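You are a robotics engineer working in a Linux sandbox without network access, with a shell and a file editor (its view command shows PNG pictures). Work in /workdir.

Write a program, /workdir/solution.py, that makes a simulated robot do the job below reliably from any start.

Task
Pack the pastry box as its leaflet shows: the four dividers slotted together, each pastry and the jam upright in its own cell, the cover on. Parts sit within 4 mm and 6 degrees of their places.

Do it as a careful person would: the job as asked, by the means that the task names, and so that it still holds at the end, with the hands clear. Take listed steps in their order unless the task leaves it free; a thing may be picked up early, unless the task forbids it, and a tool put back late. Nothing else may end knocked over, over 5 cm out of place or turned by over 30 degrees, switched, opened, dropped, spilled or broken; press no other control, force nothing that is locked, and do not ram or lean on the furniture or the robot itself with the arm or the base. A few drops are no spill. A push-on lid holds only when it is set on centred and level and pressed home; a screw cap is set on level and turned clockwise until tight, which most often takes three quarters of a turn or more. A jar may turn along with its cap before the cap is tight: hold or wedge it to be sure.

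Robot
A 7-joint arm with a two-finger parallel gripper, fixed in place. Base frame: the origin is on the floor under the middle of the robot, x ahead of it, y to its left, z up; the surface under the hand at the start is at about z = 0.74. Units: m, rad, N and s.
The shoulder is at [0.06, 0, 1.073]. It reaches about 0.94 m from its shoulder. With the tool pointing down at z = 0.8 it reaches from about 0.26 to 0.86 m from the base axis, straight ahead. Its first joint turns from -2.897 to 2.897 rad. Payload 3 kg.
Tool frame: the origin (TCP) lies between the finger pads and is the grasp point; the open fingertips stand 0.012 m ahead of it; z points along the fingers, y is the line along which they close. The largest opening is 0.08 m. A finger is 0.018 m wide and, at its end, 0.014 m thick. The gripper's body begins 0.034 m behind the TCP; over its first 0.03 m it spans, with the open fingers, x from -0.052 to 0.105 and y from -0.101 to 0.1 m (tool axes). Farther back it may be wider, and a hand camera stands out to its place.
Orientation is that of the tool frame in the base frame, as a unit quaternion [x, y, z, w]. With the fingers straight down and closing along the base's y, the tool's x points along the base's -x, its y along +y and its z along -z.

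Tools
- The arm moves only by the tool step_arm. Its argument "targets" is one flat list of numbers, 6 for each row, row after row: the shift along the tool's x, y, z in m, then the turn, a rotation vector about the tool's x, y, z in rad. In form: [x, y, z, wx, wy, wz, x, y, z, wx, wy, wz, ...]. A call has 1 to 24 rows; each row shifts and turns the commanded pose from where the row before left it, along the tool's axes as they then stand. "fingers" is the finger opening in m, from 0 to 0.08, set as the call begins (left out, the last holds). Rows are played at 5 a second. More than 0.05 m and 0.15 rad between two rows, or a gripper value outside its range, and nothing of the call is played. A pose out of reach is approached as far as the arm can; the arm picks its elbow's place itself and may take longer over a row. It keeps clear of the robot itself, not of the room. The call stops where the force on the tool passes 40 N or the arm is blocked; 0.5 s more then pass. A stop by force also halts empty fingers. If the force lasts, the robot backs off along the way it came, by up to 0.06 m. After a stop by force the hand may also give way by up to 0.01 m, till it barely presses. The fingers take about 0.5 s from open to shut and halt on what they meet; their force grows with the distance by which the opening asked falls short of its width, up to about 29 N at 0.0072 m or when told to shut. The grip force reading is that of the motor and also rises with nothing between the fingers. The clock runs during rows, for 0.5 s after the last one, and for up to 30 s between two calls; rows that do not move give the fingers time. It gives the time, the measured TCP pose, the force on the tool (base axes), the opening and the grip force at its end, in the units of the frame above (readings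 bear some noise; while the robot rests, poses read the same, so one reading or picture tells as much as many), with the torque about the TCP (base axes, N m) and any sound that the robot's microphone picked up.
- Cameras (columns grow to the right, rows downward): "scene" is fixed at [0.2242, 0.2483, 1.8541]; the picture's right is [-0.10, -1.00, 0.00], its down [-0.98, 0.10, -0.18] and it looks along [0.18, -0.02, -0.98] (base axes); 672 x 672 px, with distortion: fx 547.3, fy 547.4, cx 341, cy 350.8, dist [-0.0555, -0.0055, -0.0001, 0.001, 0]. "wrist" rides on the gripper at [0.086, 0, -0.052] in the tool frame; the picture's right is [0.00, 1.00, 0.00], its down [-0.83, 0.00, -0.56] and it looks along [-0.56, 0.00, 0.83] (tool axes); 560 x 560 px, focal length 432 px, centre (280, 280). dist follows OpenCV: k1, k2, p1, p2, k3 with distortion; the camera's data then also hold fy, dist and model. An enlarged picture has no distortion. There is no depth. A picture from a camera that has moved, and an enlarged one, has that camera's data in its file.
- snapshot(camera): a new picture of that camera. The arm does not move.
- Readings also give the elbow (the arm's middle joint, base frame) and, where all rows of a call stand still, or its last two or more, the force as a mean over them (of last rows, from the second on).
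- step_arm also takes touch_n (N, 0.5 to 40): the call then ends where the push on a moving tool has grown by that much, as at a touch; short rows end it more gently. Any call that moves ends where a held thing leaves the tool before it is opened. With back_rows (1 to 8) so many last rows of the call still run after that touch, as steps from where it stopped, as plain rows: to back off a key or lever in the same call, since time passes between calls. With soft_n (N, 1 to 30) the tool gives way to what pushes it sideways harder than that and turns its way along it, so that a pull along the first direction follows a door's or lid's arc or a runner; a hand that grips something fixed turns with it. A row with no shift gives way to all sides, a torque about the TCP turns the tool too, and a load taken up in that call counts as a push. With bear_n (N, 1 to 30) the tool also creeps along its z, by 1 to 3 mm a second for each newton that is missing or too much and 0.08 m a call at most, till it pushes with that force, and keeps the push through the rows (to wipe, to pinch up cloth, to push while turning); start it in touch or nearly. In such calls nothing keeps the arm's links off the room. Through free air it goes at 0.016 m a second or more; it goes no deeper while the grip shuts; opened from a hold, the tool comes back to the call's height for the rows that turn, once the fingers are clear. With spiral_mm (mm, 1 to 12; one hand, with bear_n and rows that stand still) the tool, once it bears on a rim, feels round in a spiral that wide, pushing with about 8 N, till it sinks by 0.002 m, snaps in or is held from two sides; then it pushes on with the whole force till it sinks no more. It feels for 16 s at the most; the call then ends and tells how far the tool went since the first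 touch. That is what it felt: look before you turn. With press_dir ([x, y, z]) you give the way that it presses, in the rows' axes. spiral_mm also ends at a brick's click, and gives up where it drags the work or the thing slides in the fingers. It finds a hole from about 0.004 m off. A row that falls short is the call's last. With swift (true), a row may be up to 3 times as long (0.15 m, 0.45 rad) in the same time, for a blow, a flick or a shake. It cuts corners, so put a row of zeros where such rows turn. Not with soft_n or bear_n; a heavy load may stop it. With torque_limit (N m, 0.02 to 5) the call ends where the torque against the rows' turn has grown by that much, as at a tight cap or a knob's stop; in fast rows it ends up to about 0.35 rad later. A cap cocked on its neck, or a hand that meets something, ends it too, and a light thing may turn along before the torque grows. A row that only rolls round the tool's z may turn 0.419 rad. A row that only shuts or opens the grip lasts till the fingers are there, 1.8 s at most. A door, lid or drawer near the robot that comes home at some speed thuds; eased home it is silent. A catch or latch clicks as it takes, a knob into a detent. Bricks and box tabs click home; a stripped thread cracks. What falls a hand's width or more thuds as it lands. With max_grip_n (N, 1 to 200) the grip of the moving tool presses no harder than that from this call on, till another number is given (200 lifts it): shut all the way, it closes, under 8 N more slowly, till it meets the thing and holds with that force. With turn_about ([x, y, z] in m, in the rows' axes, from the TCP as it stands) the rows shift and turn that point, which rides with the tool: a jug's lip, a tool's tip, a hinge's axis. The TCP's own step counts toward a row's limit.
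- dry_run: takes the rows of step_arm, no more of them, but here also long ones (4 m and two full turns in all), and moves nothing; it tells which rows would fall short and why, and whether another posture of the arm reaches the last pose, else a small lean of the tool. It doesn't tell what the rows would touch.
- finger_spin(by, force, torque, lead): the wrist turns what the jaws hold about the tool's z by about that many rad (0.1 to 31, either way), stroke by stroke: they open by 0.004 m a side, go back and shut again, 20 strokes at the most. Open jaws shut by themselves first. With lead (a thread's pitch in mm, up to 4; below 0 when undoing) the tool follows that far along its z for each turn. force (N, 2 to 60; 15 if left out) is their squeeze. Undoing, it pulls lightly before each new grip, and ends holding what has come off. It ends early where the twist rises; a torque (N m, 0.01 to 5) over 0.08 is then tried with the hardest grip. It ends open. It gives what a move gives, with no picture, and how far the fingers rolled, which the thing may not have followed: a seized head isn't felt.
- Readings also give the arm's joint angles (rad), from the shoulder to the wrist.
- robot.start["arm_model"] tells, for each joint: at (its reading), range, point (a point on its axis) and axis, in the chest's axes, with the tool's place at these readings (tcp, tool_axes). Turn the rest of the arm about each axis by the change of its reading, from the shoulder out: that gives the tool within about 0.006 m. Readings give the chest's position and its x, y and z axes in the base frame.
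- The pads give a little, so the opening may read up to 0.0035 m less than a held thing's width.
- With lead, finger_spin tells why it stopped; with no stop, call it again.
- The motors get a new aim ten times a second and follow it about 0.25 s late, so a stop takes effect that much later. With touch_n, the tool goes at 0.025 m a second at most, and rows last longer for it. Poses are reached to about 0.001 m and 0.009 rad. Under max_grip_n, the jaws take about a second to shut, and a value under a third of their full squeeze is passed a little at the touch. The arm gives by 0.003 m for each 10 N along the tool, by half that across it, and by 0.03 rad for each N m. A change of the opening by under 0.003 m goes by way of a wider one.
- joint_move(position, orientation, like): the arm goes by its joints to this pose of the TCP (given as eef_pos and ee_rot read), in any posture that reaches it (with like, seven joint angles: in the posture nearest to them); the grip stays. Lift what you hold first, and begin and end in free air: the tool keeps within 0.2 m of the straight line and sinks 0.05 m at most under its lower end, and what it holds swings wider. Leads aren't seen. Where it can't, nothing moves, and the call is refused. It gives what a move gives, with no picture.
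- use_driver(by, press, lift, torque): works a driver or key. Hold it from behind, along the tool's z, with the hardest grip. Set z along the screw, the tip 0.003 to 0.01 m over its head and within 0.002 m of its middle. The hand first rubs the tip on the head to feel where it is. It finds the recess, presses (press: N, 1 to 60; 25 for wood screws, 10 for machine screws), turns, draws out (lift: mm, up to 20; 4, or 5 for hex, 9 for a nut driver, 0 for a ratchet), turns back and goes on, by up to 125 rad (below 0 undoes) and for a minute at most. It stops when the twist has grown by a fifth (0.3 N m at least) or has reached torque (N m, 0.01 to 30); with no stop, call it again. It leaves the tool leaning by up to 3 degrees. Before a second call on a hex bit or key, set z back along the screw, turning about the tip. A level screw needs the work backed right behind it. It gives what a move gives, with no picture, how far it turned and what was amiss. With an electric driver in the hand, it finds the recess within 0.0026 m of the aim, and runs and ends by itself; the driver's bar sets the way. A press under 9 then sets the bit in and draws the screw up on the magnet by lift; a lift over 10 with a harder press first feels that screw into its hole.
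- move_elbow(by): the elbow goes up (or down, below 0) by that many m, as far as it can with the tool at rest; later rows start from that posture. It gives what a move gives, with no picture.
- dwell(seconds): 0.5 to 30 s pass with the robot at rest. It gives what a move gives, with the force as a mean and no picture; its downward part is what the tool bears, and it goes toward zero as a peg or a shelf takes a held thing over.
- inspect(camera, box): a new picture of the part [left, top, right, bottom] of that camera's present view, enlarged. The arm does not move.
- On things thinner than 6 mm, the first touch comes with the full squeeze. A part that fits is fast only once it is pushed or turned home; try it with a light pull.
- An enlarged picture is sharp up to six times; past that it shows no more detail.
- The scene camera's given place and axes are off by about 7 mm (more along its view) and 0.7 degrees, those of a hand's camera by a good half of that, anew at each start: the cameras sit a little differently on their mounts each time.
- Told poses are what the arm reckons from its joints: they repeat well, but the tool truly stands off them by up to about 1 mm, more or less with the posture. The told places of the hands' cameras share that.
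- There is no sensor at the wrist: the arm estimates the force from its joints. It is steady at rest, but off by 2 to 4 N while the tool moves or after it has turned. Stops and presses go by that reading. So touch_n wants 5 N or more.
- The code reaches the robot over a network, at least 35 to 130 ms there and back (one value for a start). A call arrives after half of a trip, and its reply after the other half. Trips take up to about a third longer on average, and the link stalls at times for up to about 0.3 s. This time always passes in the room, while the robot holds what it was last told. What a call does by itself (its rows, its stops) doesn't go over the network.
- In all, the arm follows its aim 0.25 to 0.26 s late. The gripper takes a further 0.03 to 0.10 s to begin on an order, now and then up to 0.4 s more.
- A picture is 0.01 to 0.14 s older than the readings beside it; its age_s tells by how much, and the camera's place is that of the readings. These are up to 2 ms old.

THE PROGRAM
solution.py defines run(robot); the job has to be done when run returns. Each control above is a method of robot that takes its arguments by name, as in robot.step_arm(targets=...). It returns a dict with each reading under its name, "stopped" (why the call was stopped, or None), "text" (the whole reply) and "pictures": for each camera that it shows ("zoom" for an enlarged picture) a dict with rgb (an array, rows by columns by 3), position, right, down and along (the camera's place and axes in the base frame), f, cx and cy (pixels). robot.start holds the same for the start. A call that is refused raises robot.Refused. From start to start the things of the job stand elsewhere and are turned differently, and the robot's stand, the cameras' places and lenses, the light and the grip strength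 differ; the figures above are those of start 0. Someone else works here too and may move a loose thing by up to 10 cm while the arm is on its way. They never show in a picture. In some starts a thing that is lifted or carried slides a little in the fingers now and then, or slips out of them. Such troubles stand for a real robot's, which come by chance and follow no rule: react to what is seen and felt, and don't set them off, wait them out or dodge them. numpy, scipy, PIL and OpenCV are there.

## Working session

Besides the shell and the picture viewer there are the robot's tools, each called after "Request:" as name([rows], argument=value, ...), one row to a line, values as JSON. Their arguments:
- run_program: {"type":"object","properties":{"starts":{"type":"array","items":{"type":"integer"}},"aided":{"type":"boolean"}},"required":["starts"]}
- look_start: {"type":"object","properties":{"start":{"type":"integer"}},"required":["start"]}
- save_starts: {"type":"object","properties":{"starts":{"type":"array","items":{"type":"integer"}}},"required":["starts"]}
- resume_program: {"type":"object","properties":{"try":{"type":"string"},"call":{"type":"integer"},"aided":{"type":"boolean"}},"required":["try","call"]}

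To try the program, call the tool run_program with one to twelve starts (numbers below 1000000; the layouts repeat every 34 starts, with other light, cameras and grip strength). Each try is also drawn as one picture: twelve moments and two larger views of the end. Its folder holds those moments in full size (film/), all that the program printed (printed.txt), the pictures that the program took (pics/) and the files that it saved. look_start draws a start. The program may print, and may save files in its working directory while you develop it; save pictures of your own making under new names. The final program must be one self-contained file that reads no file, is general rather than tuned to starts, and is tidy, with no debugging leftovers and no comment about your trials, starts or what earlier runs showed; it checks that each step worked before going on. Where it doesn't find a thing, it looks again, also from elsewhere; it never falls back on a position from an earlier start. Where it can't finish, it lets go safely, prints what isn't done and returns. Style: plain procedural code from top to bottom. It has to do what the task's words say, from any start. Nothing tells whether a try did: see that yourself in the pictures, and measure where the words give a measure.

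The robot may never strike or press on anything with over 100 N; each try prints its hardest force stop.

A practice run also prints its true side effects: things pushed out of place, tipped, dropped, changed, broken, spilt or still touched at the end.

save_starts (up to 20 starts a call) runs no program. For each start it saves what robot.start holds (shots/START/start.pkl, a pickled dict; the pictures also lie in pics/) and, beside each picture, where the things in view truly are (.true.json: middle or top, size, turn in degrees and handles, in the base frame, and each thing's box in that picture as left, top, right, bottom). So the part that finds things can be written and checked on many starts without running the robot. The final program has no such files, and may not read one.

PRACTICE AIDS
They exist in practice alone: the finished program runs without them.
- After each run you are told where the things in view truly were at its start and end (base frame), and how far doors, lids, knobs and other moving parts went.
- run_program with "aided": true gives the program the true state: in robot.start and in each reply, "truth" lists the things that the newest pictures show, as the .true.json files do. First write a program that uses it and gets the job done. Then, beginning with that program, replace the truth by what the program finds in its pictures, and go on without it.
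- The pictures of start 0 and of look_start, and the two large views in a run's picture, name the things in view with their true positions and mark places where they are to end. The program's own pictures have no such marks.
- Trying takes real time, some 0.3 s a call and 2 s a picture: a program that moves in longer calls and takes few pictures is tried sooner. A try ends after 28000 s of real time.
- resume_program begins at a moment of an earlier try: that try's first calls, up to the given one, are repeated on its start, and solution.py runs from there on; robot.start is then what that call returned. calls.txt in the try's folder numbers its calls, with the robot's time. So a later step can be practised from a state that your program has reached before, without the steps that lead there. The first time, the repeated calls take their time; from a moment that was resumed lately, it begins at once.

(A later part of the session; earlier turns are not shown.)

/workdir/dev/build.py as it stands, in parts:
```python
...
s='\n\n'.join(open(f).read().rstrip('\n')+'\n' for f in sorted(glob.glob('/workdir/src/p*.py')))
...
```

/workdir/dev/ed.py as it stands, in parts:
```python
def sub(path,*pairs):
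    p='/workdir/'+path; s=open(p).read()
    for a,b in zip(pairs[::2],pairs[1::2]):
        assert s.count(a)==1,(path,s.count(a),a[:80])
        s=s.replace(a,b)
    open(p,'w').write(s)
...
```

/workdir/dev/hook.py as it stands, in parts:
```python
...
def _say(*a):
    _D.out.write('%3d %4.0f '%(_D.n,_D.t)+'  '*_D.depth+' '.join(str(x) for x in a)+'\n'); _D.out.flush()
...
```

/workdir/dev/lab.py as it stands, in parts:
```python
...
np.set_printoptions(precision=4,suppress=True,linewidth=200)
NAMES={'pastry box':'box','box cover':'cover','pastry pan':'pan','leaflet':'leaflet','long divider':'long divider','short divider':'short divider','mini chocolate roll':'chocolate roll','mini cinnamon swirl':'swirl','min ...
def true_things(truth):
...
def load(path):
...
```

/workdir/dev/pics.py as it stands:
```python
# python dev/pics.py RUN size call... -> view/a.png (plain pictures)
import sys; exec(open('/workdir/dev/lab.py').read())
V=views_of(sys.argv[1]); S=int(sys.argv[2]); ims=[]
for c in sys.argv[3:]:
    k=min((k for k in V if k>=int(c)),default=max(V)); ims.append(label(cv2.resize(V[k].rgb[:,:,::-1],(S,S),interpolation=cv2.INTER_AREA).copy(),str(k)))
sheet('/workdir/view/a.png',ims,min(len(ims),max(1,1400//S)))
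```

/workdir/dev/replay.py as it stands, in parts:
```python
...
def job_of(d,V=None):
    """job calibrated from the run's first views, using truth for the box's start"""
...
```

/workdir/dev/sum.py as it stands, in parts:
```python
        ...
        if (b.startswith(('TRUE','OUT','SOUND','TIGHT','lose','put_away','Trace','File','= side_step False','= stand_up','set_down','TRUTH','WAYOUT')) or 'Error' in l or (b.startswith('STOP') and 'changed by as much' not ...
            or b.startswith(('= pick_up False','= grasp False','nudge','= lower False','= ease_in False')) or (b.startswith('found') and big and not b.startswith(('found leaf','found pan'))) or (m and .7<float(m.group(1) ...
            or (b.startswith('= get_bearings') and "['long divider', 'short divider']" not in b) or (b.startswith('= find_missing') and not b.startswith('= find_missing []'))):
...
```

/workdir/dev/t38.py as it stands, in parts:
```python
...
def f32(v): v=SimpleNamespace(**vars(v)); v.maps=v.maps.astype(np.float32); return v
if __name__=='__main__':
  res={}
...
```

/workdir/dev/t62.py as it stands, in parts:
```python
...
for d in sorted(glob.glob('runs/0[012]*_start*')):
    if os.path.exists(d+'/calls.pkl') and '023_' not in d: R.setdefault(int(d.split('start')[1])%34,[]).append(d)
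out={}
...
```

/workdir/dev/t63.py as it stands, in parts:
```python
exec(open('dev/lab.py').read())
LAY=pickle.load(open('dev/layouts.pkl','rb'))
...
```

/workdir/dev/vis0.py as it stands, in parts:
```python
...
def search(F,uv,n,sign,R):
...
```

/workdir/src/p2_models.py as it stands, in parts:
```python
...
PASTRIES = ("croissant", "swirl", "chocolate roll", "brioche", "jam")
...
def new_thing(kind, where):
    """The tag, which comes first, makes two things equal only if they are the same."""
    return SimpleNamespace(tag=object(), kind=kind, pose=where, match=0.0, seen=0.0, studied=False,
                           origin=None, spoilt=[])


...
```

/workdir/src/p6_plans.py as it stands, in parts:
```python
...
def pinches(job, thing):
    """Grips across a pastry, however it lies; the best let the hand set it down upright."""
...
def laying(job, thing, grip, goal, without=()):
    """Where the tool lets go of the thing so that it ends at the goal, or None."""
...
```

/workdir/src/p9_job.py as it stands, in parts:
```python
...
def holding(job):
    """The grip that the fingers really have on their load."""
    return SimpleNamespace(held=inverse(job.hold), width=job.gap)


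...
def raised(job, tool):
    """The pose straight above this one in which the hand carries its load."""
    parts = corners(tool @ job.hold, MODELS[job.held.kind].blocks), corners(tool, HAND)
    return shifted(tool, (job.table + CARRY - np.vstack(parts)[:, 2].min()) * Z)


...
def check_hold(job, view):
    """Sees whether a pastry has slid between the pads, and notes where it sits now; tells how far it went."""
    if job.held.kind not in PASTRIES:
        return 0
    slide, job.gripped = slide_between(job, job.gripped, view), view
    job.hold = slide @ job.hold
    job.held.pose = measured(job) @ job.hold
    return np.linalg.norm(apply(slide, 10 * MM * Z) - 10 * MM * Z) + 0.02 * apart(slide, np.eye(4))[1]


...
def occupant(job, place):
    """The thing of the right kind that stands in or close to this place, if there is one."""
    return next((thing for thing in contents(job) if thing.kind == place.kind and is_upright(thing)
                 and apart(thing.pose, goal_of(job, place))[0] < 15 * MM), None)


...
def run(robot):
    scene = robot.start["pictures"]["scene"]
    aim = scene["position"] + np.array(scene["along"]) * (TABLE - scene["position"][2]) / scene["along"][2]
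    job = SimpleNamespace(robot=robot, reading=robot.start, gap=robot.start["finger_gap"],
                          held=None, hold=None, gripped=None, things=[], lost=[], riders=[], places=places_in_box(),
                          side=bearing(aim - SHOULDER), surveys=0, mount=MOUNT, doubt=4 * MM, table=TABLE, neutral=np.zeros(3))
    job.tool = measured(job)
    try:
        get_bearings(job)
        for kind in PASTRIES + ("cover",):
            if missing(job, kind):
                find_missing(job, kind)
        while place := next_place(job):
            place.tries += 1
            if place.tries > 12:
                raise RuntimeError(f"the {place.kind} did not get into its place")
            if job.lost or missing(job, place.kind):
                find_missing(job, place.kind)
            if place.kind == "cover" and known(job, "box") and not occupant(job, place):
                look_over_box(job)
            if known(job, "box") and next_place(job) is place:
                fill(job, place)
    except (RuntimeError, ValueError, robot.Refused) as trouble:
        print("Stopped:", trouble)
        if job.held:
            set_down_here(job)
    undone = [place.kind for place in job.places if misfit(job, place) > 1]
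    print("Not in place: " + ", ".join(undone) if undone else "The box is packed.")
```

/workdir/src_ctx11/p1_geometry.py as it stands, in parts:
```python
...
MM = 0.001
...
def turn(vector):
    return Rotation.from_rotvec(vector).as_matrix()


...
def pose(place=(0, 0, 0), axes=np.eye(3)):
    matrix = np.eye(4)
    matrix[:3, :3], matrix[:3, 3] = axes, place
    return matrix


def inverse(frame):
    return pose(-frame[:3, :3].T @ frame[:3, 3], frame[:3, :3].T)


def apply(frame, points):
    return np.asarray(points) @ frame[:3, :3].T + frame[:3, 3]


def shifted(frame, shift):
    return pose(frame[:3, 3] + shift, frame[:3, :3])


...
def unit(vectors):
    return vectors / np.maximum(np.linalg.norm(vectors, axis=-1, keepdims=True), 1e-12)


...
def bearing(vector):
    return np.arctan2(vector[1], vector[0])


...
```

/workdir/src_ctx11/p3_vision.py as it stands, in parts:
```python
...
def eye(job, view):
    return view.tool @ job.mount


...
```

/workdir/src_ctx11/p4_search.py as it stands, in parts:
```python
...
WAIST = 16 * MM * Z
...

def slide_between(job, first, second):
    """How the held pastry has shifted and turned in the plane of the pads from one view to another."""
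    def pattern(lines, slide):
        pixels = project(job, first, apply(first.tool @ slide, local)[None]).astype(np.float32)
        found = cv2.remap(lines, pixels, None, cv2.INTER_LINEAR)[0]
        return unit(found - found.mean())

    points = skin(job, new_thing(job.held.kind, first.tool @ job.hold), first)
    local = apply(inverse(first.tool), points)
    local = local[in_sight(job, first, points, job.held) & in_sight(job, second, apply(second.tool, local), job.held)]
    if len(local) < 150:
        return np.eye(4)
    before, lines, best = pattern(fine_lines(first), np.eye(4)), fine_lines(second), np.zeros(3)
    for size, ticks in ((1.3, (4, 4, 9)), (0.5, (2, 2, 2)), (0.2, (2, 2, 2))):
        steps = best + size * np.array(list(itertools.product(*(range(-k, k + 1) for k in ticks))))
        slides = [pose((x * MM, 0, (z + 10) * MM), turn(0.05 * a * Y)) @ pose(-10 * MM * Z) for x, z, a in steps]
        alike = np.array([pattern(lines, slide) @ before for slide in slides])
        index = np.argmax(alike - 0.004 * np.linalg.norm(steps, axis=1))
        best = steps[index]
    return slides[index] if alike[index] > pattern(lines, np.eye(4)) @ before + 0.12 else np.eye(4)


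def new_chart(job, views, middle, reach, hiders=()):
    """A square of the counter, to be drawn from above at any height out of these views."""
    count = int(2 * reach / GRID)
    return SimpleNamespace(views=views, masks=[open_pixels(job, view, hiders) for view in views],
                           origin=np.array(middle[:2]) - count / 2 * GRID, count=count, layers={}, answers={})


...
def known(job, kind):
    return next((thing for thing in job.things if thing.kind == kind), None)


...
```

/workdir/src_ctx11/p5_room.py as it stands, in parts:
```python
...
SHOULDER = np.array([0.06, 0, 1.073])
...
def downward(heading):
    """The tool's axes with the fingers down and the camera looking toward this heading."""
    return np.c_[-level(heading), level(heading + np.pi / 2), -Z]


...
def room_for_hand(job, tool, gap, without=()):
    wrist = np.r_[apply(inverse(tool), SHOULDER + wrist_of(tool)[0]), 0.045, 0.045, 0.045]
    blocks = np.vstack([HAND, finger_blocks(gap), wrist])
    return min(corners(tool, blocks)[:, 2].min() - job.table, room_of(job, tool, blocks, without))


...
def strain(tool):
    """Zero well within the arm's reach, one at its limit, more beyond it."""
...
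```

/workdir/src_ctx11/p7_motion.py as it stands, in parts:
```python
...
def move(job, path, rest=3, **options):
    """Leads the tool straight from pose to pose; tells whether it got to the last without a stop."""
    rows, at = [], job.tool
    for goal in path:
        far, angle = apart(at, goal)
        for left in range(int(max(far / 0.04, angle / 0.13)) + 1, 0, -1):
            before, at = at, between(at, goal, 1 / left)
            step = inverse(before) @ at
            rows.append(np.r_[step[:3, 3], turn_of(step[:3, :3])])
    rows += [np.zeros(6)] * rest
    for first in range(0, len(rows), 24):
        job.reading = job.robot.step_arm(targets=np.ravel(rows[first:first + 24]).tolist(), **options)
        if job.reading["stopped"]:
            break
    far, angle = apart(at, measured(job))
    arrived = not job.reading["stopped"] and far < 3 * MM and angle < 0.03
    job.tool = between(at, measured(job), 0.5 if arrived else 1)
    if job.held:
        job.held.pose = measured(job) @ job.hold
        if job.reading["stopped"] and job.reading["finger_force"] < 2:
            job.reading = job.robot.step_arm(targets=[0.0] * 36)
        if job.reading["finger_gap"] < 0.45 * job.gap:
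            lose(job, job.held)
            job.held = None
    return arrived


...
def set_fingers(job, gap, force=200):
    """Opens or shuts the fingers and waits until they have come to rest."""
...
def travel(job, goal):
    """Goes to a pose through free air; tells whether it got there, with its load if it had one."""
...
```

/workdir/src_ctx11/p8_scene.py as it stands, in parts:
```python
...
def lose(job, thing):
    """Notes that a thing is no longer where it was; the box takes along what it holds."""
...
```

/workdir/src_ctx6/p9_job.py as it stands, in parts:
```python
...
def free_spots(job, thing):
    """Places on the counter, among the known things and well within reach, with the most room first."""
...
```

View /workdir/view/a.png

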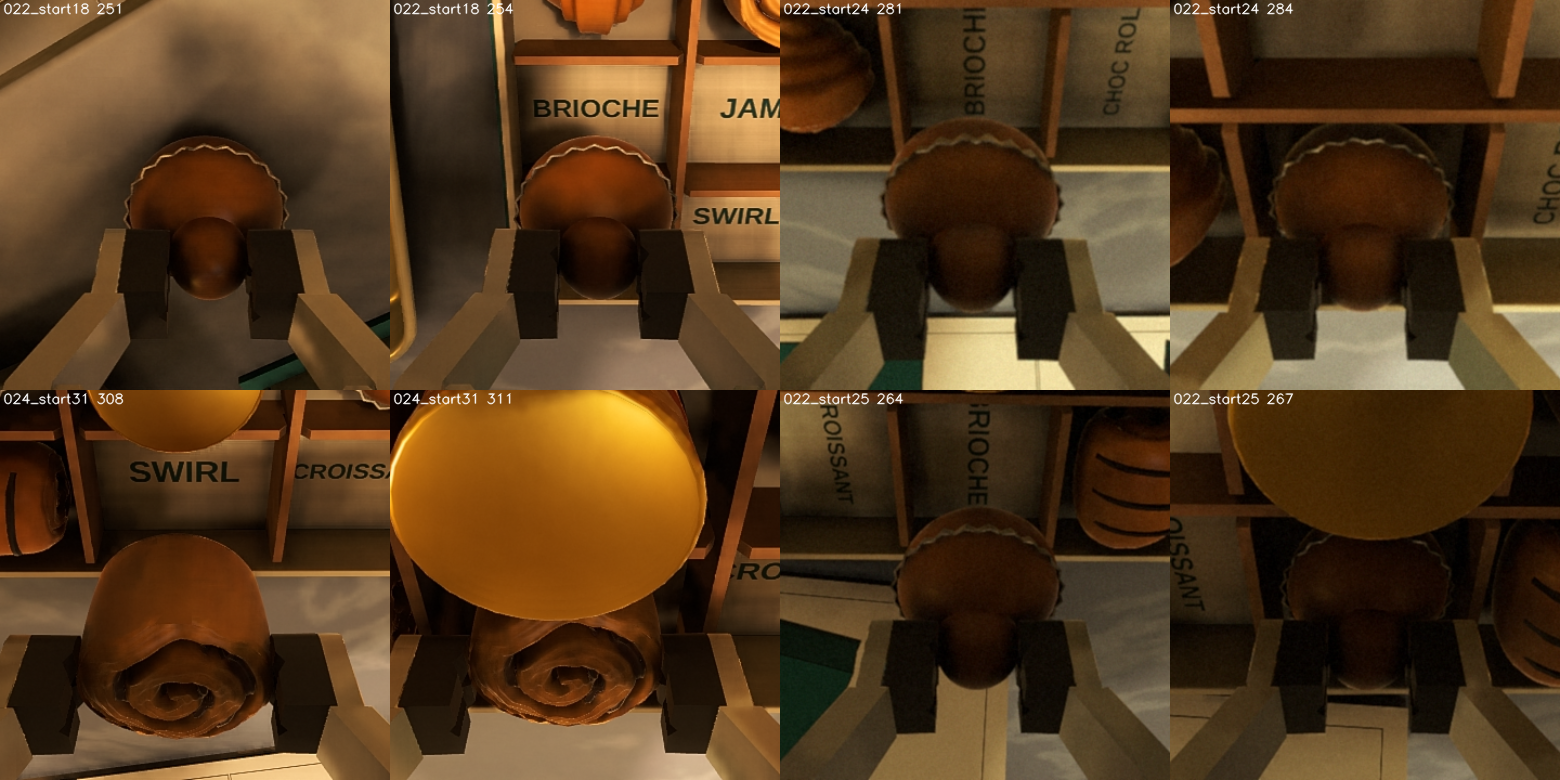

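```bash
cd /workdir && cat > dev/t64.py <<'EOF'
exec(open('dev/lab.py').read())
H={'chocolate roll':15.5,'swirl':15,'croissant':16,'brioche':19.5,'jam':21}
D=[]
for d in sorted(glob.glob('runs/02[124]_*')):
    L=pickle.load(open(d+'/calls.pkl','rb')); force={}; last=None
    for i,(n,k,r) in enumerate(L):
        if 'eef_pos' in r: last=r
        force[i]=last['finger_force']>=2 and .012<last['finger_gap']<.06
    del L
    job,V,T=job_of(d[5:]); job.table=job.box.pose[2,3]; prev=None
    for k in sorted(V):
        v=V[k]
        if not force[k] or (prev and not all(force[i] for i in range(prev[0].n,k))): prev=None
        if not force[k]: continue
        C=[u for u in v.truth if NAMES.get(u['name']) in PASTRIES and np.linalg.norm(np.array(u['centre'])-v.tool[:3,3])<.03]
        if not C: prev=None; continue
        u=min(C,key=lambda u:np.linalg.norm(np.array(u['centre'])-v.tool[:3,3])); kind=NAMES[u['name']]
        loc=apply(inverse(v.tool),np.array(u['centre']))
        if prev is None:
            if u['tilt']>5: continue
            hold=inverse(v.tool)@pose(np.array(u['centre'])-H[kind]*MM*Z,turn(np.radians(u['yaw'])*Z))
        else:
            hold=prev[1]
            others=[t for t in true_things([x for x in v.truth+prev[0].truth if x['name']!=u['name']])]
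            for t in others: t.tag=id(t)
            def pack(v): return (cv2.imencode('.png',v.rgb)[1],v.tool,v.gap,v.f,v.centre)
            D.append(SimpleNamespace(name='%s:%d'%(d[5:].replace('_start','.'),k),kind=kind,hold=hold,mount=job.mount,things=others,a=pack(prev[0]),b=pack(v),shift=(loc-prev[2])/MM,tilt=u['tilt']-prev[3]))
            hold=shifted(hold,loc-prev[2])
        prev=(v,hold,loc,u['tilt']) if u['tilt']<12 else None
    del V
pickle.dump(D,open('/tmp/slides.pkl','wb')); print(len(D))
EOF
timeout 570 python dev/t64.py
```

```text
Traceback (most recent call last):
  File "/workdir/dev/t64.py", line 5, in <module>
    L=pickle.load(open(d+'/calls.pkl','rb')); force={}; last=None
                  ~~~~^^^^^^^^^^^^^^^^^^^^^
FileNotFoundError: [Errno 2] No such file or directory: 'runs/021_start18/calls.pkl'
```

```bash
cd /workdir && sed -i "s#^for d in sorted(glob.glob('runs/02\[124\]_\*')):#for d in sorted(os.path.dirname(f) for f in glob.glob('runs/02[124]_*/calls.pkl')):#" dev/t64.py && timeout 570 python dev/t64.py; cat > dev/t65.py <<'EOF'
exec(open('dev/lab.py').read())
D=pickle.load(open('/tmp/slides.pkl','rb'))
def unpack(p):
    rgb=cv2.imdecode(p[0],1); light = cv2.GaussianBlur(rgb.astype(np.float32), (0, 0), 0.6) + 8
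    red, green, blue = np.log(light).transpose(2, 0, 1)
    return SimpleNamespace(tool=p[1],gap=p[2],f=p[3],centre=p[4],maps=np.dstack([(red + green) / 2, red - green, green - blue]),rgb=rgb)
def cases():
    for o in D:
        a,b=unpack(o.a),unpack(o.b); held=new_thing(o.kind,b.tool@o.hold)
        yield o,SimpleNamespace(mount=o.mount,doubt=.001,things=o.things+[held],held=held,hold=o.hold,table=.74),a,b
if __name__=='__main__':
  src=open('src/p4_search.py').read(); i=src.index('def slide_between'); j=src.index('def new_chart')
  exec(src[i:j].replace("    return slides[index] if","    job.info=(alike[index],pattern(lines, np.eye(4)) @ before,best,len(local))\n    return slides[index] if"))
  for o,job,a,b in cases():
    job.info=None; s=slide_between(job,a,b); c=apply(o.hold,WAIST); est=(apply(s,c)-c)/MM
    if np.linalg.norm(o.shift)>2.2 or abs(o.tilt)>2 or job.info is None or job.info[0]>job.info[1]+.06:
        print(o.name,o.kind[:5],'true',np.round(o.shift[::2]),o.tilt,'est',np.round(est[::2],1),job.info and '%.2f %.2f %s n%d'%(job.info[0],job.info[1],np.round(job.info[2],1),job.info[3]))
EOF
timeout 570 python dev/t65.py
```

```text
574
021.0:147 crois true [0. 0.] 2 est [1.5 0.3] 0.50 0.26 [1.5 0.3 0.8] n1716
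021.0:216 brioc true [-0. -1.] 0 est [0.8 1.5] 0.49 0.33 [-1.3  1.6  3.2] n1049
021.0:330 crois true [-0.  0.] 23 est [-5.9 -1. ] 0.28 0.06 [-5.9 -1.   1.4] n1542
021.10:300 choco true [-1.  3.] 3 est [-1.3  2. ] 0.32 0.10 [-1.4  2.  -0.5] n1237
021.10:326 brioc true [-0. -0.] 0 est [0. 0.] 0.28 0.20 [ 5.6 -5.9 -2.5] n954
021.11:174 crois true [2. 0.] 2 est [0.8 0.5] 0.30 0.11 [0.8 0.5 0. ] n1485
021.12:152 crois true [-1.  1.] 2 est [0.3 1. ] 0.39 0.11 [0.3 1.  0. ] n1536
021.12:221 brioc true [-0. -0.] 0 est [0. 0.] 0.44 0.37 [-1.8  5.7 10.1] n923
021.14:285 brioc true [ 0. -1.] 0 est [0. 0.] 0.20 0.14 [-0.8  2.1  4.9] n1060
021.14:396 crois true [0. 1.] 3 est [-2.6  3.1] 0.25 0.10 [-2.6  3.1  0.5] n1785
021.15:220 brioc true [0. 0.] 0 est [0. 0.] 0.19 0.10 [-4.2  1.3 -4. ] n794
021.15:262 brioc true [-0.  0.] 0 est [0. 0.] 0.20 0.11 [ 3.1 -1.   3.1] n842
021.15:280 choco true [3. 4.] 2 est [1.2 3.7] 0.31 0.07 [ 1.2  3.7 -0.6] n1009
021.15:349 crois true [-0.  0.] 2 est [0. 0.] 0.30 0.22 [ 0.8 -0.3 -0.3] n1213
021.19:169 crois true [0. 0.] 1 est [0.5 0.3] 0.45 0.33 [0.5 0.3 0. ] n1255
021.23:256 brioc true [ 1. -0.] 0 est [ 3.5 -5.6] 0.25 0.08 [ 4.8 -5.3 -2. ] n1022
021.23:297 brioc true [-1. -0.] 0 est [0. 0.] 0.22 0.11 [-2.6  1.3  1.9] n1041
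022.10:188 crois true [ 2. -1.] 1 est [0. 0.] 0.33 0.31 [-0.3  0.3  0. ] n1510
022.10:257 brioc true [0. 0.] -1 est [ 1.2 -2.3] 0.22 0.05 [ 0.8 -2.3  0.6] n980
022.10:297 jam true [1. 0.] 70 est [0. 0.] 0.20 0.10 [-0.9 -2.  -2.2] n1743
022.10:578 jam true [0. 1.] 0 est [0. 0.] 0.48 0.40 [-0.5  0.6 -0.2] n2040
022.18:254 brioc true [-0.  0.] 1 est [-1.9  0.1] 0.46 0.29 [ 0.1  0.9 -3.2] n766
022.18:256 brioc true [0. 0.] 7 est [0. 0.] 0.49 0.47 [-0.8  1.   0.6] n762
022.18:276 brioc true [0. 1.] 0 est [0. 0.] 0.30 0.24 [-1.6  2.7 -1.2] n773
022.18:322 brioc true [1. 1.] 2 est [0. 0.] 0.57 0.49 [0.8 0.  0.3] n668
022.21:344 crois true [2. 0.] 0 est [0. 0.] 0.37 0.36 [ 0.6 -0.3  0.3] n1383
022.22:194 swirl true [3. 2.] 3 est [1.8 2.2] 0.56 -0.01 [ 2.1  2.3 -1.1] n1668
022.22:196 swirl true [-0. -0.] -3 est [0. 0.] 0.83 0.83 [-0.2  0.2  0. ] n1666
022.22:289 brioc true [-1. -0.] -1 est [0. 0.] 0.47 0.37 [ 2.3 -1.2  0.4] n869
022.24:220 crois true [1. 0.] 2 est [0.4 0.7] 0.38 0.10 [0.4 0.7 0.2] n1515
022.24:281 brioc true [1. 0.] 0 est [0. 0.] 0.31 0.22 [ 2.1 -2.6  0. ] n1086
022.24:284 brioc true [-0.  0.] 0 est [0. 0.] 0.22 0.13 [-2.6  2.6  4.1] n1075
022.24:287 brioc true [ 0. -0.] 8 est [0. 0.] 0.29 0.25 [ 1.2 -0.5 -0.4] n1066
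022.24:290 brioc true [ 1. -0.] -3 est [0. 0.] 0.29 0.27 [-0.8  0.3  0. ] n1110
022.24:307 brioc true [1. 1.] -1 est [0. 0.] 0.19 0.11 [ 3.1 -3.4  1. ] n1077
022.24:355 brioc true [-2. -0.] 3 est [1.4 0.1] 0.36 0.23 [ 0.8 -0.5  1. ] n682
022.24:359 brioc true [0. 0.] -3 est [0. 0.] 0.47 0.46 [ 0.6 -0.3  0. ] n660
022.25:267 brioc true [ 0. -1.] 0 est [ 1.5 -0.3] 0.26 0.10 [-0.4 -0.1  2.9] n832
022.26:287 brioc true [0. 0.] 0 est [0. 0.] 0.27 0.19 [ 4.2 -3.4 -0.8] n878
024.10:249 brioc true [ 0. -0.] 0 est [ 1.2 -2.3] 0.21 0.07 [ 1.2 -2.3  0. ] n965
024.10:266 jam true [1. 1.] 0 est [0. 0.] 0.35 0.26 [0.1 0.6 0.4] n2103
024.21:215 brioc true [ 0. -0.] 0 est [0. 0.] 0.34 0.26 [ 3.2 -1.6  1.6] n960
024.21:367 choco true [-1.  1.] 11 est [0. 0.] 0.38 0.36 [ 1.  -0.5 -0.2] n1563
024.28:235 brioc true [-0.  0.] 0 est [0. 0.] 0.49 0.39 [ 1.6 -0.3  1.5] n883
024.28:277 brioc true [-0. -0.] 0 est [0. 0.] 0.71 0.64 [-2.5  2.3  1.1] n834
024.31:311 swirl true [2. 3.] 1 est [3.8 0.7] 0.45 -0.09 [ 3.8  0.7 -0.2] n1181
024.32:224 choco true [-1.  0.] 1 est [0.3 0.3] 0.53 0.33 [ 0.3  0.3 -0.2] n1846
024.33:227 brioc true [-1.  1.] 0 est [0. 0.] 0.46 0.37 [ 1.6 -0.8  0.5] n985
024.33:330 brioc true [-1.  0.] 0 est [0. 0.] 0.61 0.55 [-0.3  0.6  1.6] n1115
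```

```bash
cd /workdir && python - <<'EOF'
import sys; sys.path.insert(0,'dev')
from ed import *
sub('src/p9_job.py','''    """Sees whether a pastry has slid between the pads, and notes where it sits now; tells how far it went."""
    if job.held.kind not in PASTRIES:
''','''    """Sees whether a pastry has slid between the pads, and notes where it sits now; tells how far it went.
    A brioche is too smooth to show that."""
    if job.held.kind not in PASTRIES or job.held.kind == "brioche":
''')
EOF
cat > dev/x6.py <<'EOF'
import re
_S=SimpleNamespace(rng=np.random.default_rng(int(re.search(r'start(\d+)',os.getcwd()).group(1))+1000),done=set(),n=0)
def hover_over(job,aim,f=hover_over):
    thing=job.held; rng=_S.rng
    k=sum(occupant(job,p) is not None for p in job.places)
    if not thing or thing.kind not in PASTRIES or k in _S.done: return f(job,aim)
    _S.done.add(k)
    if _S.n>=3 or rng.random()>.42: return f(job,aim)
    _S.n+=1; box=known(job,'box'); found=None
    if rng.random()<.5:
        spots=[s for s in free_spots(job,thing) if .46<np.hypot(s[0,3]-.06,s[1,3])<.7 and cv2.pointPolygonTest(cv2.convexHull(np.float32([o.pose[:2,3] for o in job.things])),tuple(s[:2,3]),True)>.05]
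        for pitch,up,spot,spin in itertools.product((75,62,50),(.05,.06,.07),spots[:3],rng.permutation([2.4,2.7,3.0,3.3,2.0])):
            tool=pose(spot[:3,3]+up*Z,downward(bearing(spot[:3,3]-SHOULDER)+spin)@turn(np.radians(pitch)*Y)@turn(rng.uniform(-.15,.15)*X))
            if strain(tool)<.5 and room_for_hand(job,tool,.06,[thing])>.004: found=tool; break
    if found is not None:
        travel(job,shifted(found,.05*Z)); move(job,[found],touch_n=8); _say('SABOTAGE tilt',thing.kind)
        if job.held: job.held=None; set_fingers(job,.07); lose(job,thing)
        move(job,[shifted(job.tool,.08*Z)])
    else:
        lay=laying(job,thing,holding(job),aim())
        if not lay: return f(job,aim)
        goal=raised(job,shifted(lay.tool,(box.pose[:3,3]-lay.end[:3,3])*(1,1,0)*rng.random()+rng.uniform(-.03,.03,3)*(1,1,0)))
        way=unit((goal-job.tool)[:3,3]*(1,1,0)); travel(job,shifted(goal,-.06*way)); _say('SABOTAGE drop',thing.kind)
        if job.held:
            job.held=None; move(job,[shifted(goal,-.03*way)],0); move(job,[shifted(goal,.02*way)],fingers=.07); set_fingers(job,.07); thing.pose=shifted(thing.pose,.06*way); lose(job,thing)
    return None
EOF
sed -i "s/'= grasp False'/'= grasp False','SABOTAGE'/" dev/sum.py
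python dev/build.py debug dev/x6.py
```

```text
2267 lines
```

Request:
run_program(starts=[27,32,10,35,39,40,47,54], aided=true)

```text
start 27: the program ran to its end; ended at 1301 s after 685 calls; force stops 0; side effects: none; picture: runs/025_start27/film.png
truly, at the start (base frame, m): pastry box middle [0.437, 0.397, 0.752], turned -49.0 degrees; long divider middle [0.293, 0.647, 0.752], turned -45.0 degrees; short divider middle [0.336, 0.689, 0.752], turned -45.0 degrees; long divider middle [0.315, 0.668, 0.752], turned -45.0 degrees; short divider middle [0.357, 0.711, 0.752], turned -45.0 degrees; mini chocolate roll middle [0.733, 0.211, 0.757], turned 43.0 degrees; mini cinnamon swirl middle [0.538, 0.254, 0.756], turned -81.0 degrees; mini croissant middle [0.798, 0.426, 0.756], turned -141.0 degrees; mini brioche middle [0.583, 0.001, 0.759], turned -76.0 degrees; mini jam pot middle [0.405, 0.239, 0.761], turned -31.0 degrees; mini brioche middle [0.709, 0.107, 0.759], turned -82.0 degrees; mini croissant middle [0.632, 0.427, 0.756], turned -31.0 degrees; mini cinnamon swirl middle [0.588, 0.173, 0.756], turned 97.0 degrees; mini chocolate roll middle [0.465, 0.137, 0.755], turned 0.0 degrees; box cover middle [0.21, 0.534, 0.779], turned 40.0 degrees; pastry pan middle [0.617, 0.211, 0.753], turned -45.0 degrees
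truly, at the end (base frame, m): pastry box middle [0.437, 0.396, 0.752], turned -49.0 degrees; box cover middle [0.438, 0.396, 0.782], turned -49.0 degrees; pastry pan middle [0.617, 0.211, 0.753], turned -45.0 degrees; leaflet middle [0.64, 0.656, 0.873], turned -47.0 degrees
The box is packed.

start 32: the program ran to its end; ended at 706 s after 335 calls; force stops 0; side effects: none; picture: runs/025_start32/film.png
truly, at the start (base frame, m): pastry box middle [0.537, 0.281, 0.752], turned 66.0 degrees; long divider middle [0.4, 0.541, 0.752], turned -45.0 degrees; short divider middle [0.442, 0.583, 0.752], turned -45.0 degrees; long divider middle [0.421, 0.562, 0.752], turned -45.0 degrees; short divider middle [0.463, 0.605, 0.752], turned -45.0 degrees; mini chocolate roll middle [0.907, 0.163, 0.755], turned -4.0 degrees; mini cinnamon swirl middle [0.603, 0.095, 0.756], turned -66.0 degrees; mini croissant middle [0.659, 0.163, 0.757], turned 174.0 degrees; mini brioche middle [0.624, -0.037, 0.759], turned 102.0 degrees; mini jam pot middle [0.791, -0.031, 0.761], turned 160.0 degrees; mini brioche middle [0.762, 0.07, 0.761], turned 14.0 degrees; mini croissant middle [0.86, 0.225, 0.756], turned -48.0 degrees; mini cinnamon swirl middle [0.72, -0.007, 0.756], turned -47.0 degrees; mini chocolate roll middle [0.66, 0.048, 0.757], turned -84.0 degrees; box cover middle [0.342, 0.409, 0.779], turned 46.0 degrees
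truly, at the end (base frame, m): pastry box middle [0.538, 0.282, 0.752], turned 66.0 degrees; long divider middle [0.562, 0.272, 0.753], turned -114.0 degrees; short divider middle [0.525, 0.254, 0.753], turned -24.0 degrees; long divider middle [0.513, 0.293, 0.753], turned -114.0 degrees; short divider middle [0.476, 0.578, 0.756], turned -44.0 degrees; mini chocolate roll middle [0.907, 0.163, 0.755], turned -4.0 degrees; mini cinnamon swirl middle [0.603, 0.095, 0.756], turned -66.0 degrees; mini croissant middle [0.659, 0.163, 0.757], turned 174.0 degrees; mini brioche middle [0.624, -0.037, 0.759], turned 102.0 degrees; mini jam pot middle [0.791, -0.031, 0.761], turned 160.0 degrees; mini brioche middle [0.762, 0.07, 0.761], turned 14.0 degrees; mini croissant middle [0.86, 0.225, 0.756], turned -48.0 degrees; mini cinnamon swirl middle [0.72, -0.007, 0.756], turned -47.0 degrees; mini chocolate roll middle [0.66, 0.048, 0.757], turned -84.0 degrees; box cover middle [0.342, 0.409, 0.779], turned 46.0 degrees
Stopped: the short divider did not get into its place
Not in place: short divider, croissant, swirl, chocolate roll, brioche, jam, brioche, chocolate roll, swirl, croissant, cover

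start 10: the program ran to its end; ended at 6203 s after 2781 calls; force stops 0; side effects: none; picture: runs/025_start10/film.png
truly, at the start (base frame, m): pastry box middle [0.322, 0.485, 0.752], turned 58.0 degrees; long divider middle [0.152, 0.718, 0.752], turned -45.0 degrees; short divider middle [0.194, 0.76, 0.752], turned -45.0 degrees; long divider middle [0.318, 0.725, 0.75], turned -43.0 degrees; short divider middle [0.216, 0.781, 0.752], turned -45.0 degrees; mini chocolate roll middle [0.535, 0.143, 0.755], turned 52.0 degrees; mini cinnamon swirl middle [0.449, 0.306, 0.756], turned -103.0 degrees; mini croissant middle [0.593, 0.28, 0.757], turned 86.0 degrees; mini brioche middle [0.165, 0.418, 0.759], turned 125.0 degrees; mini jam pot middle [0.209, 0.322, 0.761], turned -79.0 degrees; mini brioche middle [0.374, 0.146, 0.759], turned -11.0 degrees; mini croissant middle [0.39, 0.252, 0.757], turned 161.0 degrees; mini cinnamon swirl middle [0.724, 0.397, 0.755], turned 75.0 degrees; mini chocolate roll middle [0.677, 0.457, 0.755], turned 170.0 degrees; box cover middle [0.062, 0.576, 0.779], turned -165.0 degrees
truly, at the end (base frame, m): pastry box middle [0.315, 0.49, 0.752], turned 58.0 degrees; long divider middle [0.293, 0.504, 0.753], turned -122.0 degrees; short divider middle [0.283, 0.642, 0.758], turned -41.0 degrees; long divider middle [0.317, 0.635, 0.752], turned -137.0 degrees; short divider middle [0.325, 0.679, 0.751], turned -57.0 degrees; mini chocolate roll middle [0.304, 0.572, 0.758], turned 58.0 degrees; mini cinnamon swirl middle [0.302, 0.665, 0.76], turned -41.0 degrees; mini croissant middle [0.237, 0.464, 0.759], turned 59.0 degrees; mini brioche middle [0.281, 0.436, 0.762], turned 93.0 degrees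; mini jam pot middle [0.314, 0.49, 0.764], turned -22.0 degrees; mini brioche middle [0.349, 0.544, 0.762], turned -65.0 degrees; mini croissant middle [0.422, 0.332, 0.755], turned 65.0 degrees; mini cinnamon swirl middle [0.27, 0.518, 0.758], turned 119.0 degrees; mini chocolate roll middle [0.374, 0.512, 0.758], turned -130.0 degrees; box cover middle [0.062, 0.576, 0.779], turned -165.0 degrees; pastry pan middle [0.475, 0.281, 0.753], turned -45.0 degrees
  return _methods._mean(a, axis=axis, dtype=dtype,
  ret = ret.dtype.type(ret / rcount)
Stopped: the chocolate roll did not get into its place
Not in place: chocolate roll, swirl, croissant, cover

start 35: the program ran to its end; ended at 2114 s after 943 calls; force stops 0; side effects: none; picture: runs/025_start35/film.png
truly, at the start (base frame, m): pastry box middle [0.435, 0.373, 0.752], turned -10.0 degrees; long divider middle [0.293, 0.576, 0.752], turned -45.0 degrees; short divider middle [0.336, 0.619, 0.752], turned -45.0 degrees; long divider middle [0.315, 0.598, 0.752], turned -45.0 degrees; short divider middle [0.357, 0.64, 0.752], turned -45.0 degrees; mini chocolate roll middle [0.284, 0.276, 0.755], turned 64.0 degrees; mini cinnamon swirl middle [0.827, 0.233, 0.755], turned -48.0 degrees; mini croissant middle [0.397, 0.14, 0.756], turned 51.0 degrees; mini brioche middle [0.709, 0.107, 0.761], turned -59.0 degrees; mini jam pot middle [0.663, 0.192, 0.762], turned 159.0 degrees; mini brioche middle [0.527, -0.016, 0.759], turned 131.0 degrees; mini croissant middle [0.559, 0.193, 0.757], turned -1.0 degrees; mini cinnamon swirl middle [0.675, -0.004, 0.755], turned -175.0 degrees; mini chocolate roll middle [0.578, -0.052, 0.755], turned -124.0 degrees; box cover middle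 [0.16, 0.505, 0.78], turned 85.0 degrees; pastry pan middle [0.617, 0.14, 0.753], turned -45.0 degrees
truly, at the end (base frame, m): pastry box middle [0.436, 0.374, 0.752], turned -10.0 degrees; long divider middle [0.431, 0.347, 0.753], turned -9.0 degrees; short divider middle [0.467, 0.368, 0.753], turned -99.0 degrees; long divider middle [0.44, 0.399, 0.753], turned -10.0 degrees; short divider middle [0.405, 0.378, 0.753], turned -100.0 degrees; mini chocolate roll middle [0.507, 0.415, 0.758], turned -9.0 degrees; mini cinnamon swirl middle [0.827, 0.233, 0.755], turned -48.0 degrees; mini croissant middle [0.652, 0.131, 0.755], turned -146.0 degrees; mini brioche middle [0.496, 0.363, 0.762], turned 18.0 degrees; mini jam pot middle [0.437, 0.372, 0.764], turned -88.0 degrees; mini brioche middle [0.374, 0.384, 0.762], turned -148.0 degrees; mini croissant middle [0.383, 0.437, 0.759], turned -8.0 degrees; mini cinnamon swirl middle [0.445, 0.426, 0.758], turned 153.0 degrees; mini chocolate roll middle [0.578, -0.052, 0.755], turned -124.0 degrees; box cover middle [0.16, 0.505, 0.78], turned 85.0 degrees; leaflet middle [0.644, 0.581, 0.873], turned -40.0 degrees
  return _methods._mean(a, axis=axis, dtype=dtype,
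  ret = ret.dtype.type(ret / rcount)
Stopped: the brioche did not get into its place
Not in place: brioche, chocolate roll, swirl, croissant, cover

start 39: the program ran to its end; ended at 781 s after 415 calls; force stops 0; side effects: none; picture: runs/025_start39/film.png
truly, at the start (base frame, m): pastry box middle [0.297, 0.45, 0.752], turned 71.0 degrees; long divider middle [0.223, 0.718, 0.752], turned -45.0 degrees; short divider middle [0.265, 0.76, 0.752], turned -45.0 degrees; long divider middle [0.244, 0.739, 0.752], turned -45.0 degrees; short divider middle [0.286, 0.781, 0.752], turned -45.0 degrees; mini chocolate roll middle [0.659, 0.18, 0.755], turned -139.0 degrees; mini cinnamon swirl middle [0.554, 0.27, 0.756], turned 158.0 degrees; mini croissant middle [0.388, 0.606, 0.756], turned -17.0 degrees; mini brioche middle [0.345, 0.255, 0.759], turned -136.0 degrees; mini jam pot middle [0.501, 0.231, 0.762], turned -51.0 degrees; mini brioche middle [0.763, 0.352, 0.759], turned 178.0 degrees; mini croissant middle [0.466, 0.129, 0.756], turned 76.0 degrees; mini cinnamon swirl middle [0.71, 0.406, 0.755], turned 174.0 degrees; mini chocolate roll middle [0.478, 0.543, 0.755], turned -19.0 degrees; box cover middle [0.088, 0.636, 0.779], turned -27.0 degrees; feed shelf middle [-0.041, 0.779, 0.75], turned 45.0 degrees
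truly, at the end (base frame, m): pastry box middle [0.297, 0.452, 0.752], turned 71.0 degrees; box cover middle [0.298, 0.451, 0.782], turned 71.0 degrees; pastry pan middle [0.546, 0.281, 0.753], turned -45.0 degrees; leaflet middle [0.58, 0.703, 0.873], turned -41.0 degrees
The box is packed.

start 40: the program ran to its end; ended at 1435 s after 722 calls; force stops 0; side effects: none; picture: runs/025_start40/film.png
truly, at the start (base frame, m): pastry box middle [0.391, 0.476, 0.752], turned 29.0 degrees; long divider middle [0.262, 0.678, 0.752], turned -45.0 degrees; short divider middle [0.301, 0.725, 0.752], turned -45.0 degrees; long divider middle [0.279, 0.704, 0.752], turned -45.0 degrees; short divider middle [0.322, 0.746, 0.752], turned -45.0 degrees; mini chocolate roll middle [0.477, 0.243, 0.757], turned -38.0 degrees; mini cinnamon swirl middle [0.554, 0.305, 0.756], turned 53.0 degrees; mini croissant middle [0.64, 0.292, 0.757], turned -12.0 degrees; mini brioche middle [0.355, 0.252, 0.759], turned 159.0 degrees; mini jam pot middle [0.725, 0.189, 0.761], turned -47.0 degrees; mini brioche middle [0.548, 0.051, 0.759], turned -109.0 degrees; mini croissant middle [0.437, 0.161, 0.756], turned 73.0 degrees; mini cinnamon swirl middle [0.699, 0.393, 0.755], turned -84.0 degrees; mini chocolate roll middle [0.603, 0.176, 0.757], turned -36.0 degrees; box cover middle [0.121, 0.594, 0.779], turned -148.0 degrees; pastry pan middle [0.581, 0.246, 0.753], turned -45.0 degrees
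truly, at the end (base frame, m): pastry box middle [0.39, 0.477, 0.752], turned 29.0 degrees; box cover middle [0.39, 0.476, 0.782], turned 29.0 degrees; leaflet middle [0.575, 0.719, 0.873], turned -55.0 degrees; pastry pan middle [0.581, 0.246, 0.753], turned -45.0 degrees
The box is packed.

start 47: the program ran to its end; ended at 1479 s after 748 calls; force stops 0; side effects: none; picture: runs/025_start47/film.png
truly, at the start (base frame, m): pastry box middle [0.52, 0.364, 0.752], turned -33.0 degrees; long divider middle [0.335, 0.576, 0.75], turned -46.0 degrees; short divider middle [0.407, 0.619, 0.752], turned -45.0 degrees; long divider middle [0.37, 0.613, 0.752], turned -45.0 degrees; short divider middle [0.428, 0.64, 0.752], turned -45.0 degrees; mini chocolate roll middle [0.646, 0.086, 0.757], turned -54.0 degrees; mini cinnamon swirl middle [0.323, 0.323, 0.755], turned 105.0 degrees; mini croissant middle [0.866, 0.251, 0.756], turned 133.0 degrees; mini brioche middle [0.519, 0.075, 0.759], turned 177.0 degrees; mini jam pot middle [0.788, 0.161, 0.762], turned -155.0 degrees; mini brioche middle [0.672, 0.155, 0.761], turned -51.0 degrees; mini croissant middle [0.458, 0.204, 0.756], turned -34.0 degrees; mini cinnamon swirl middle [0.914, 0.183, 0.755], turned 43.0 degrees; mini chocolate roll middle [0.726, 0.244, 0.757], turned 148.0 degrees; box cover middle [0.236, 0.499, 0.779], turned -59.0 degrees; pastry pan middle [0.687, 0.14, 0.753], turned -45.0 degrees
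truly, at the end (base frame, m): pastry box middle [0.517, 0.362, 0.752], turned -33.0 degrees; box cover middle [0.518, 0.362, 0.782], turned -33.0 degrees; leaflet middle [0.719, 0.561, 0.873], turned -47.0 degrees; pastry pan middle [0.687, 0.14, 0.753], turned -45.0 degrees
The box is packed.

start 54: the program ran to its end; ended at 1933 s after 980 calls; force stops 0; side effects: none; picture: runs/025_start54/film.png
truly, at the start (base frame, m): pastry box middle [0.266, 0.462, 0.752], turned -152.0 degrees; long divider middle [0.169, 0.701, 0.752], turned -45.0 degrees; short divider middle [0.194, 0.76, 0.752], turned -45.0 degrees; long divider middle [0.173, 0.739, 0.752], turned -45.0 degrees; short divider middle [0.216, 0.781, 0.752], turned -45.0 degrees; mini chocolate roll middle [0.438, 0.216, 0.757], turned -69.0 degrees; mini cinnamon swirl middle [0.46, 0.086, 0.755], turned -83.0 degrees; mini croissant middle [0.436, 0.541, 0.756], turned 63.0 degrees; mini brioche middle [0.288, 0.233, 0.759], turned -80.0 degrees; mini jam pot middle [0.379, 0.14, 0.761], turned -3.0 degrees; mini brioche middle [0.65, 0.356, 0.759], turned 26.0 degrees; mini croissant middle [0.552, 0.129, 0.756], turned 77.0 degrees; mini cinnamon swirl middle [0.678, 0.442, 0.755], turned 156.0 degrees; mini chocolate roll middle [0.517, 0.342, 0.757], turned -143.0 degrees; box cover middle [0.048, 0.639, 0.779], turned 137.0 degrees
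truly, at the end (base frame, m): pastry box middle [0.289, 0.427, 0.752], turned -148.0 degrees; long divider middle [0.266, 0.465, 0.744], turned 39.0 degrees; short divider middle [0.313, 0.45, 0.761], turned -7.0 degrees; long divider middle [0.342, 0.416, 0.768], turned 95.0 degrees; short divider middle [0.318, 0.383, 0.768], turned 6.0 degrees; mini chocolate roll middle [0.438, 0.216, 0.757], turned -69.0 degrees; mini cinnamon swirl middle [0.278, 0.612, 0.755], turned -60.0 degrees; mini croissant middle [0.37, 0.413, 0.759], turned -146.0 degrees; mini jam pot middle [0.379, 0.14, 0.761], turned -3.0 degrees; mini brioche middle [0.65, 0.356, 0.759], turned 26.0 degrees; mini croissant middle [0.427, 0.521, 0.754], turned -9.0 degrees; mini cinnamon swirl middle [0.421, 0.296, 0.756], turned 75.0 degrees; mini chocolate roll middle [0.517, 0.342, 0.757], turned -143.0 degrees; box cover middle [0.048, 0.639, 0.779], turned 137.0 degrees; pastry pan middle [0.475, 0.281, 0.753], turned -45.0 degrees
Stopped: the swirl did not get into its place
Not in place: swirl, chocolate roll, brioche, jam, brioche, chocolate roll, swirl, croissant, cover
```

```bash
cd /workdir
N=40 W=150 python dev/sum.py 025_start32 025_start39 | grep -v WAYOUT
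```

```text
== 025_start32 fills 25 06 END real 543s Stopped: the short divider did not get into its place Not in
   19 found box@[540 276 740] m0.92 s1.00 err[3 -5 0] -0deg
   19 found cover@[347 407 740] m0.88 s0.96 err[5 -2 0] -1deg
   104 STOP stopped in row 8: the held thing left the tool; the commanded pose is [0.5146 0.4742 0.8323] [1.7 -0.3 -1.2] 0.0
   104 lose short@[515 474 825] m0.84 s0.90 err[39 -105 69] 5deg tilt177
   139 found short@[801 211 741] m0.84 s0.51 err[325 -368 -15] -2deg tilt177 TUMBLED90
   152 = grasp False gap 14.3 (6s)
   163 = grasp False gap 14.6 (6s)
   205 = grasp False gap 13.9 (6s)
   216 = grasp False gap 14.6 (6s)
   227 = grasp False gap 13.9 (6s)
   238 = grasp False gap 14.6 (6s)
   267 grasp short@[801 211 741] m0.47 s0.74 err[276 -43 -12] -21deg u-14 tip-5 across96 lean0 spin-1.1 r0.76 cost1.0 gap31 TUMBLED90 PARK[0.478 0.617] t90
   269 lose short@[801 211 741] m0.25 s0.74 err[276 -43 -12] -21deg
   269 = grasp False gap 80.0
   299 found short@[603 41 741] m0.72 s0.53 err[78 -213 -12] -21deg TUMBLED90
   303 lose short@[603 41 741] m0.18 s0.74 err[78 -213 -12] -21deg
   335 found short@[522 246 744] m0.75 s0.86 err[-3 -8 -9] 0deg TUMBLED90
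   335 = side_step False
   335 TRUTH ? 'types.SimpleNamespace' object has no attribute 'last'
== 025_start39 fills 15 80 END real 616s The box is packed.
   34 = get_bearings missing ['long divider', 'short divider', 'jam'] (147s)
   39 OUT ["out of reach, approached as far as the arm can: row 1 (row 1: the arm would meet the robot's body; short by 0.004 m and 0.052 rad)"] [2.857, -0.
   40 OUT ["out of reach, approached as far as the arm can: row 1 (row 1: the arm would meet the robot's body; short by 0.0 m and 0.105 rad)"] [2.857, -0.52
   42 OUT ["out of reach, approached as far as the arm can: row 2 (row 2: the arm would meet the robot's body; short by 0.005 m and 0.052 rad)"] [2.857, -0.
   43 OUT ["out of reach, approached as far as the arm can: row 1 (row 1: the arm would meet the robot's body; short by 0.0 m and 0.105 rad)"] [2.857, -0.52
   58 = find_missing ['long divider', 'short divider'] (34s)
   214 TRUE mini chocolate roll now [0.446, 0.613, 0.755] -18.0 0 nearest old 77 mm
   215 lose choco@[478 543 740] m0.06 s1.00 err[32 -70 0] -2deg
   215 = grasp False gap 79.5
   413 TRUTH []
```

```bash
cd /workdir && awk '$1>=85 && $1<=152' runs/025_start32/debug.txt | cut -c1-170; python dev/pics.py 025_start32 460 96 106 110 114 118 139
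```

```text
 86  193   = ease_in True drop 0.0 off [0.3 -0.3 -0.7] F [-0.9 0.3 -1.2] (5s)
 89  196     refit stands True box@[538 282 740] m0.96 s0.40 err[0 -0 -0] 0deg moved 0.6 0.1
 89  196     refit stands True long @[563 271 753] m0.66 s0.88 err[1 -0 -0] 0deg moved 0.2 0.1
 92  201     refit check_laid True box@[538 282 740] m0.97 s0.75 err[-0 -0 -0] 0deg moved 0.5 0.0
 92  201     dividers 0.68/0.96 0.80/0.88
 92  201   = check_laid long @[562 271 753] m0.80 s0.88 err[0 -0 -0] 0deg misfit 0.19 off [-0.1 -0.3 -0.0] 0.0 
 92  201 fill 2 short divider ---------- real 225s
 95  207   grasp short@[464 604 752] m0.89 s0.86 err[1 -1 -0] -0deg u0 tip-5 across90 lean0 spin1.4 r0.73 cost0.0 gap14 
 97  210     refit approach True short@[464 604 752] m0.83 s0.90 err[1 -1 -0] -0deg moved 0.6 0.0
 97  210     refit approach True short@[464 604 752] m0.84 s0.90 err[1 -1 -0] -0deg moved 0.4 0.0
 97  210     refit approach True cover@[342 409 740] m0.72 s0.37 err[0 -0 -0] -0deg moved 0.0 0.0
102  219   = grasp True gap 2.2 (6s)
104  223   STOP stopped in row 8: the held thing left the tool; the commanded pose is  [0.5146 0.4742 0.8323] [1.7 -0.3 -1.2] 0.0
104  223   lose short@[515 474 825] m0.84 s0.90 err[39 -105 69] 5deg tilt177
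104  223 find_missing short divider lost ['short divider']
115  248   found rack@[432 573 740] m0.95 s1.00  
139  296   found short@[801 211 741] m0.84 s0.51 err[325 -368 -15] -2deg tilt177 TUMBLED90
139  296 = find_missing [] (42s)
139  296 fill 2 short divider ---------- real 279s
143  309   grasp short@[443 583 752] m0.88 s0.86 err[1 0 -0] -0deg u0 tip-1 across90 lean0 spin1.4 r0.70 cost0.6 gap14 
147  314     refit approach True short@[443 583 752] m0.81 s0.90 err[1 -0 -0] -0deg moved 0.5 0.0
147  314     refit approach True short@[443 583 752] m0.85 s0.90 err[1 -0 -0] -0deg moved 0.1 0.0
147  314     refit approach True cover@[342 409 740] m0.76 s0.46 err[0 -0 -0] -0deg moved 0.0 0.0
150  320     STOP stopped in row 2: the force on the tool changed by as much as was aske [0.4425 0.5838 0.7768] [-2.4 1.6 1.5] 0.0143
151  321     STOP stopped in row 1: the force on the tool changed by as much as was aske [0.4432 0.5834 0.7768] [1.0 0.1 1.4] 0.0143
152  323   = grasp False gap 14.3 (6s)
152  323 fill 2 short divider ---------- real 291s
```

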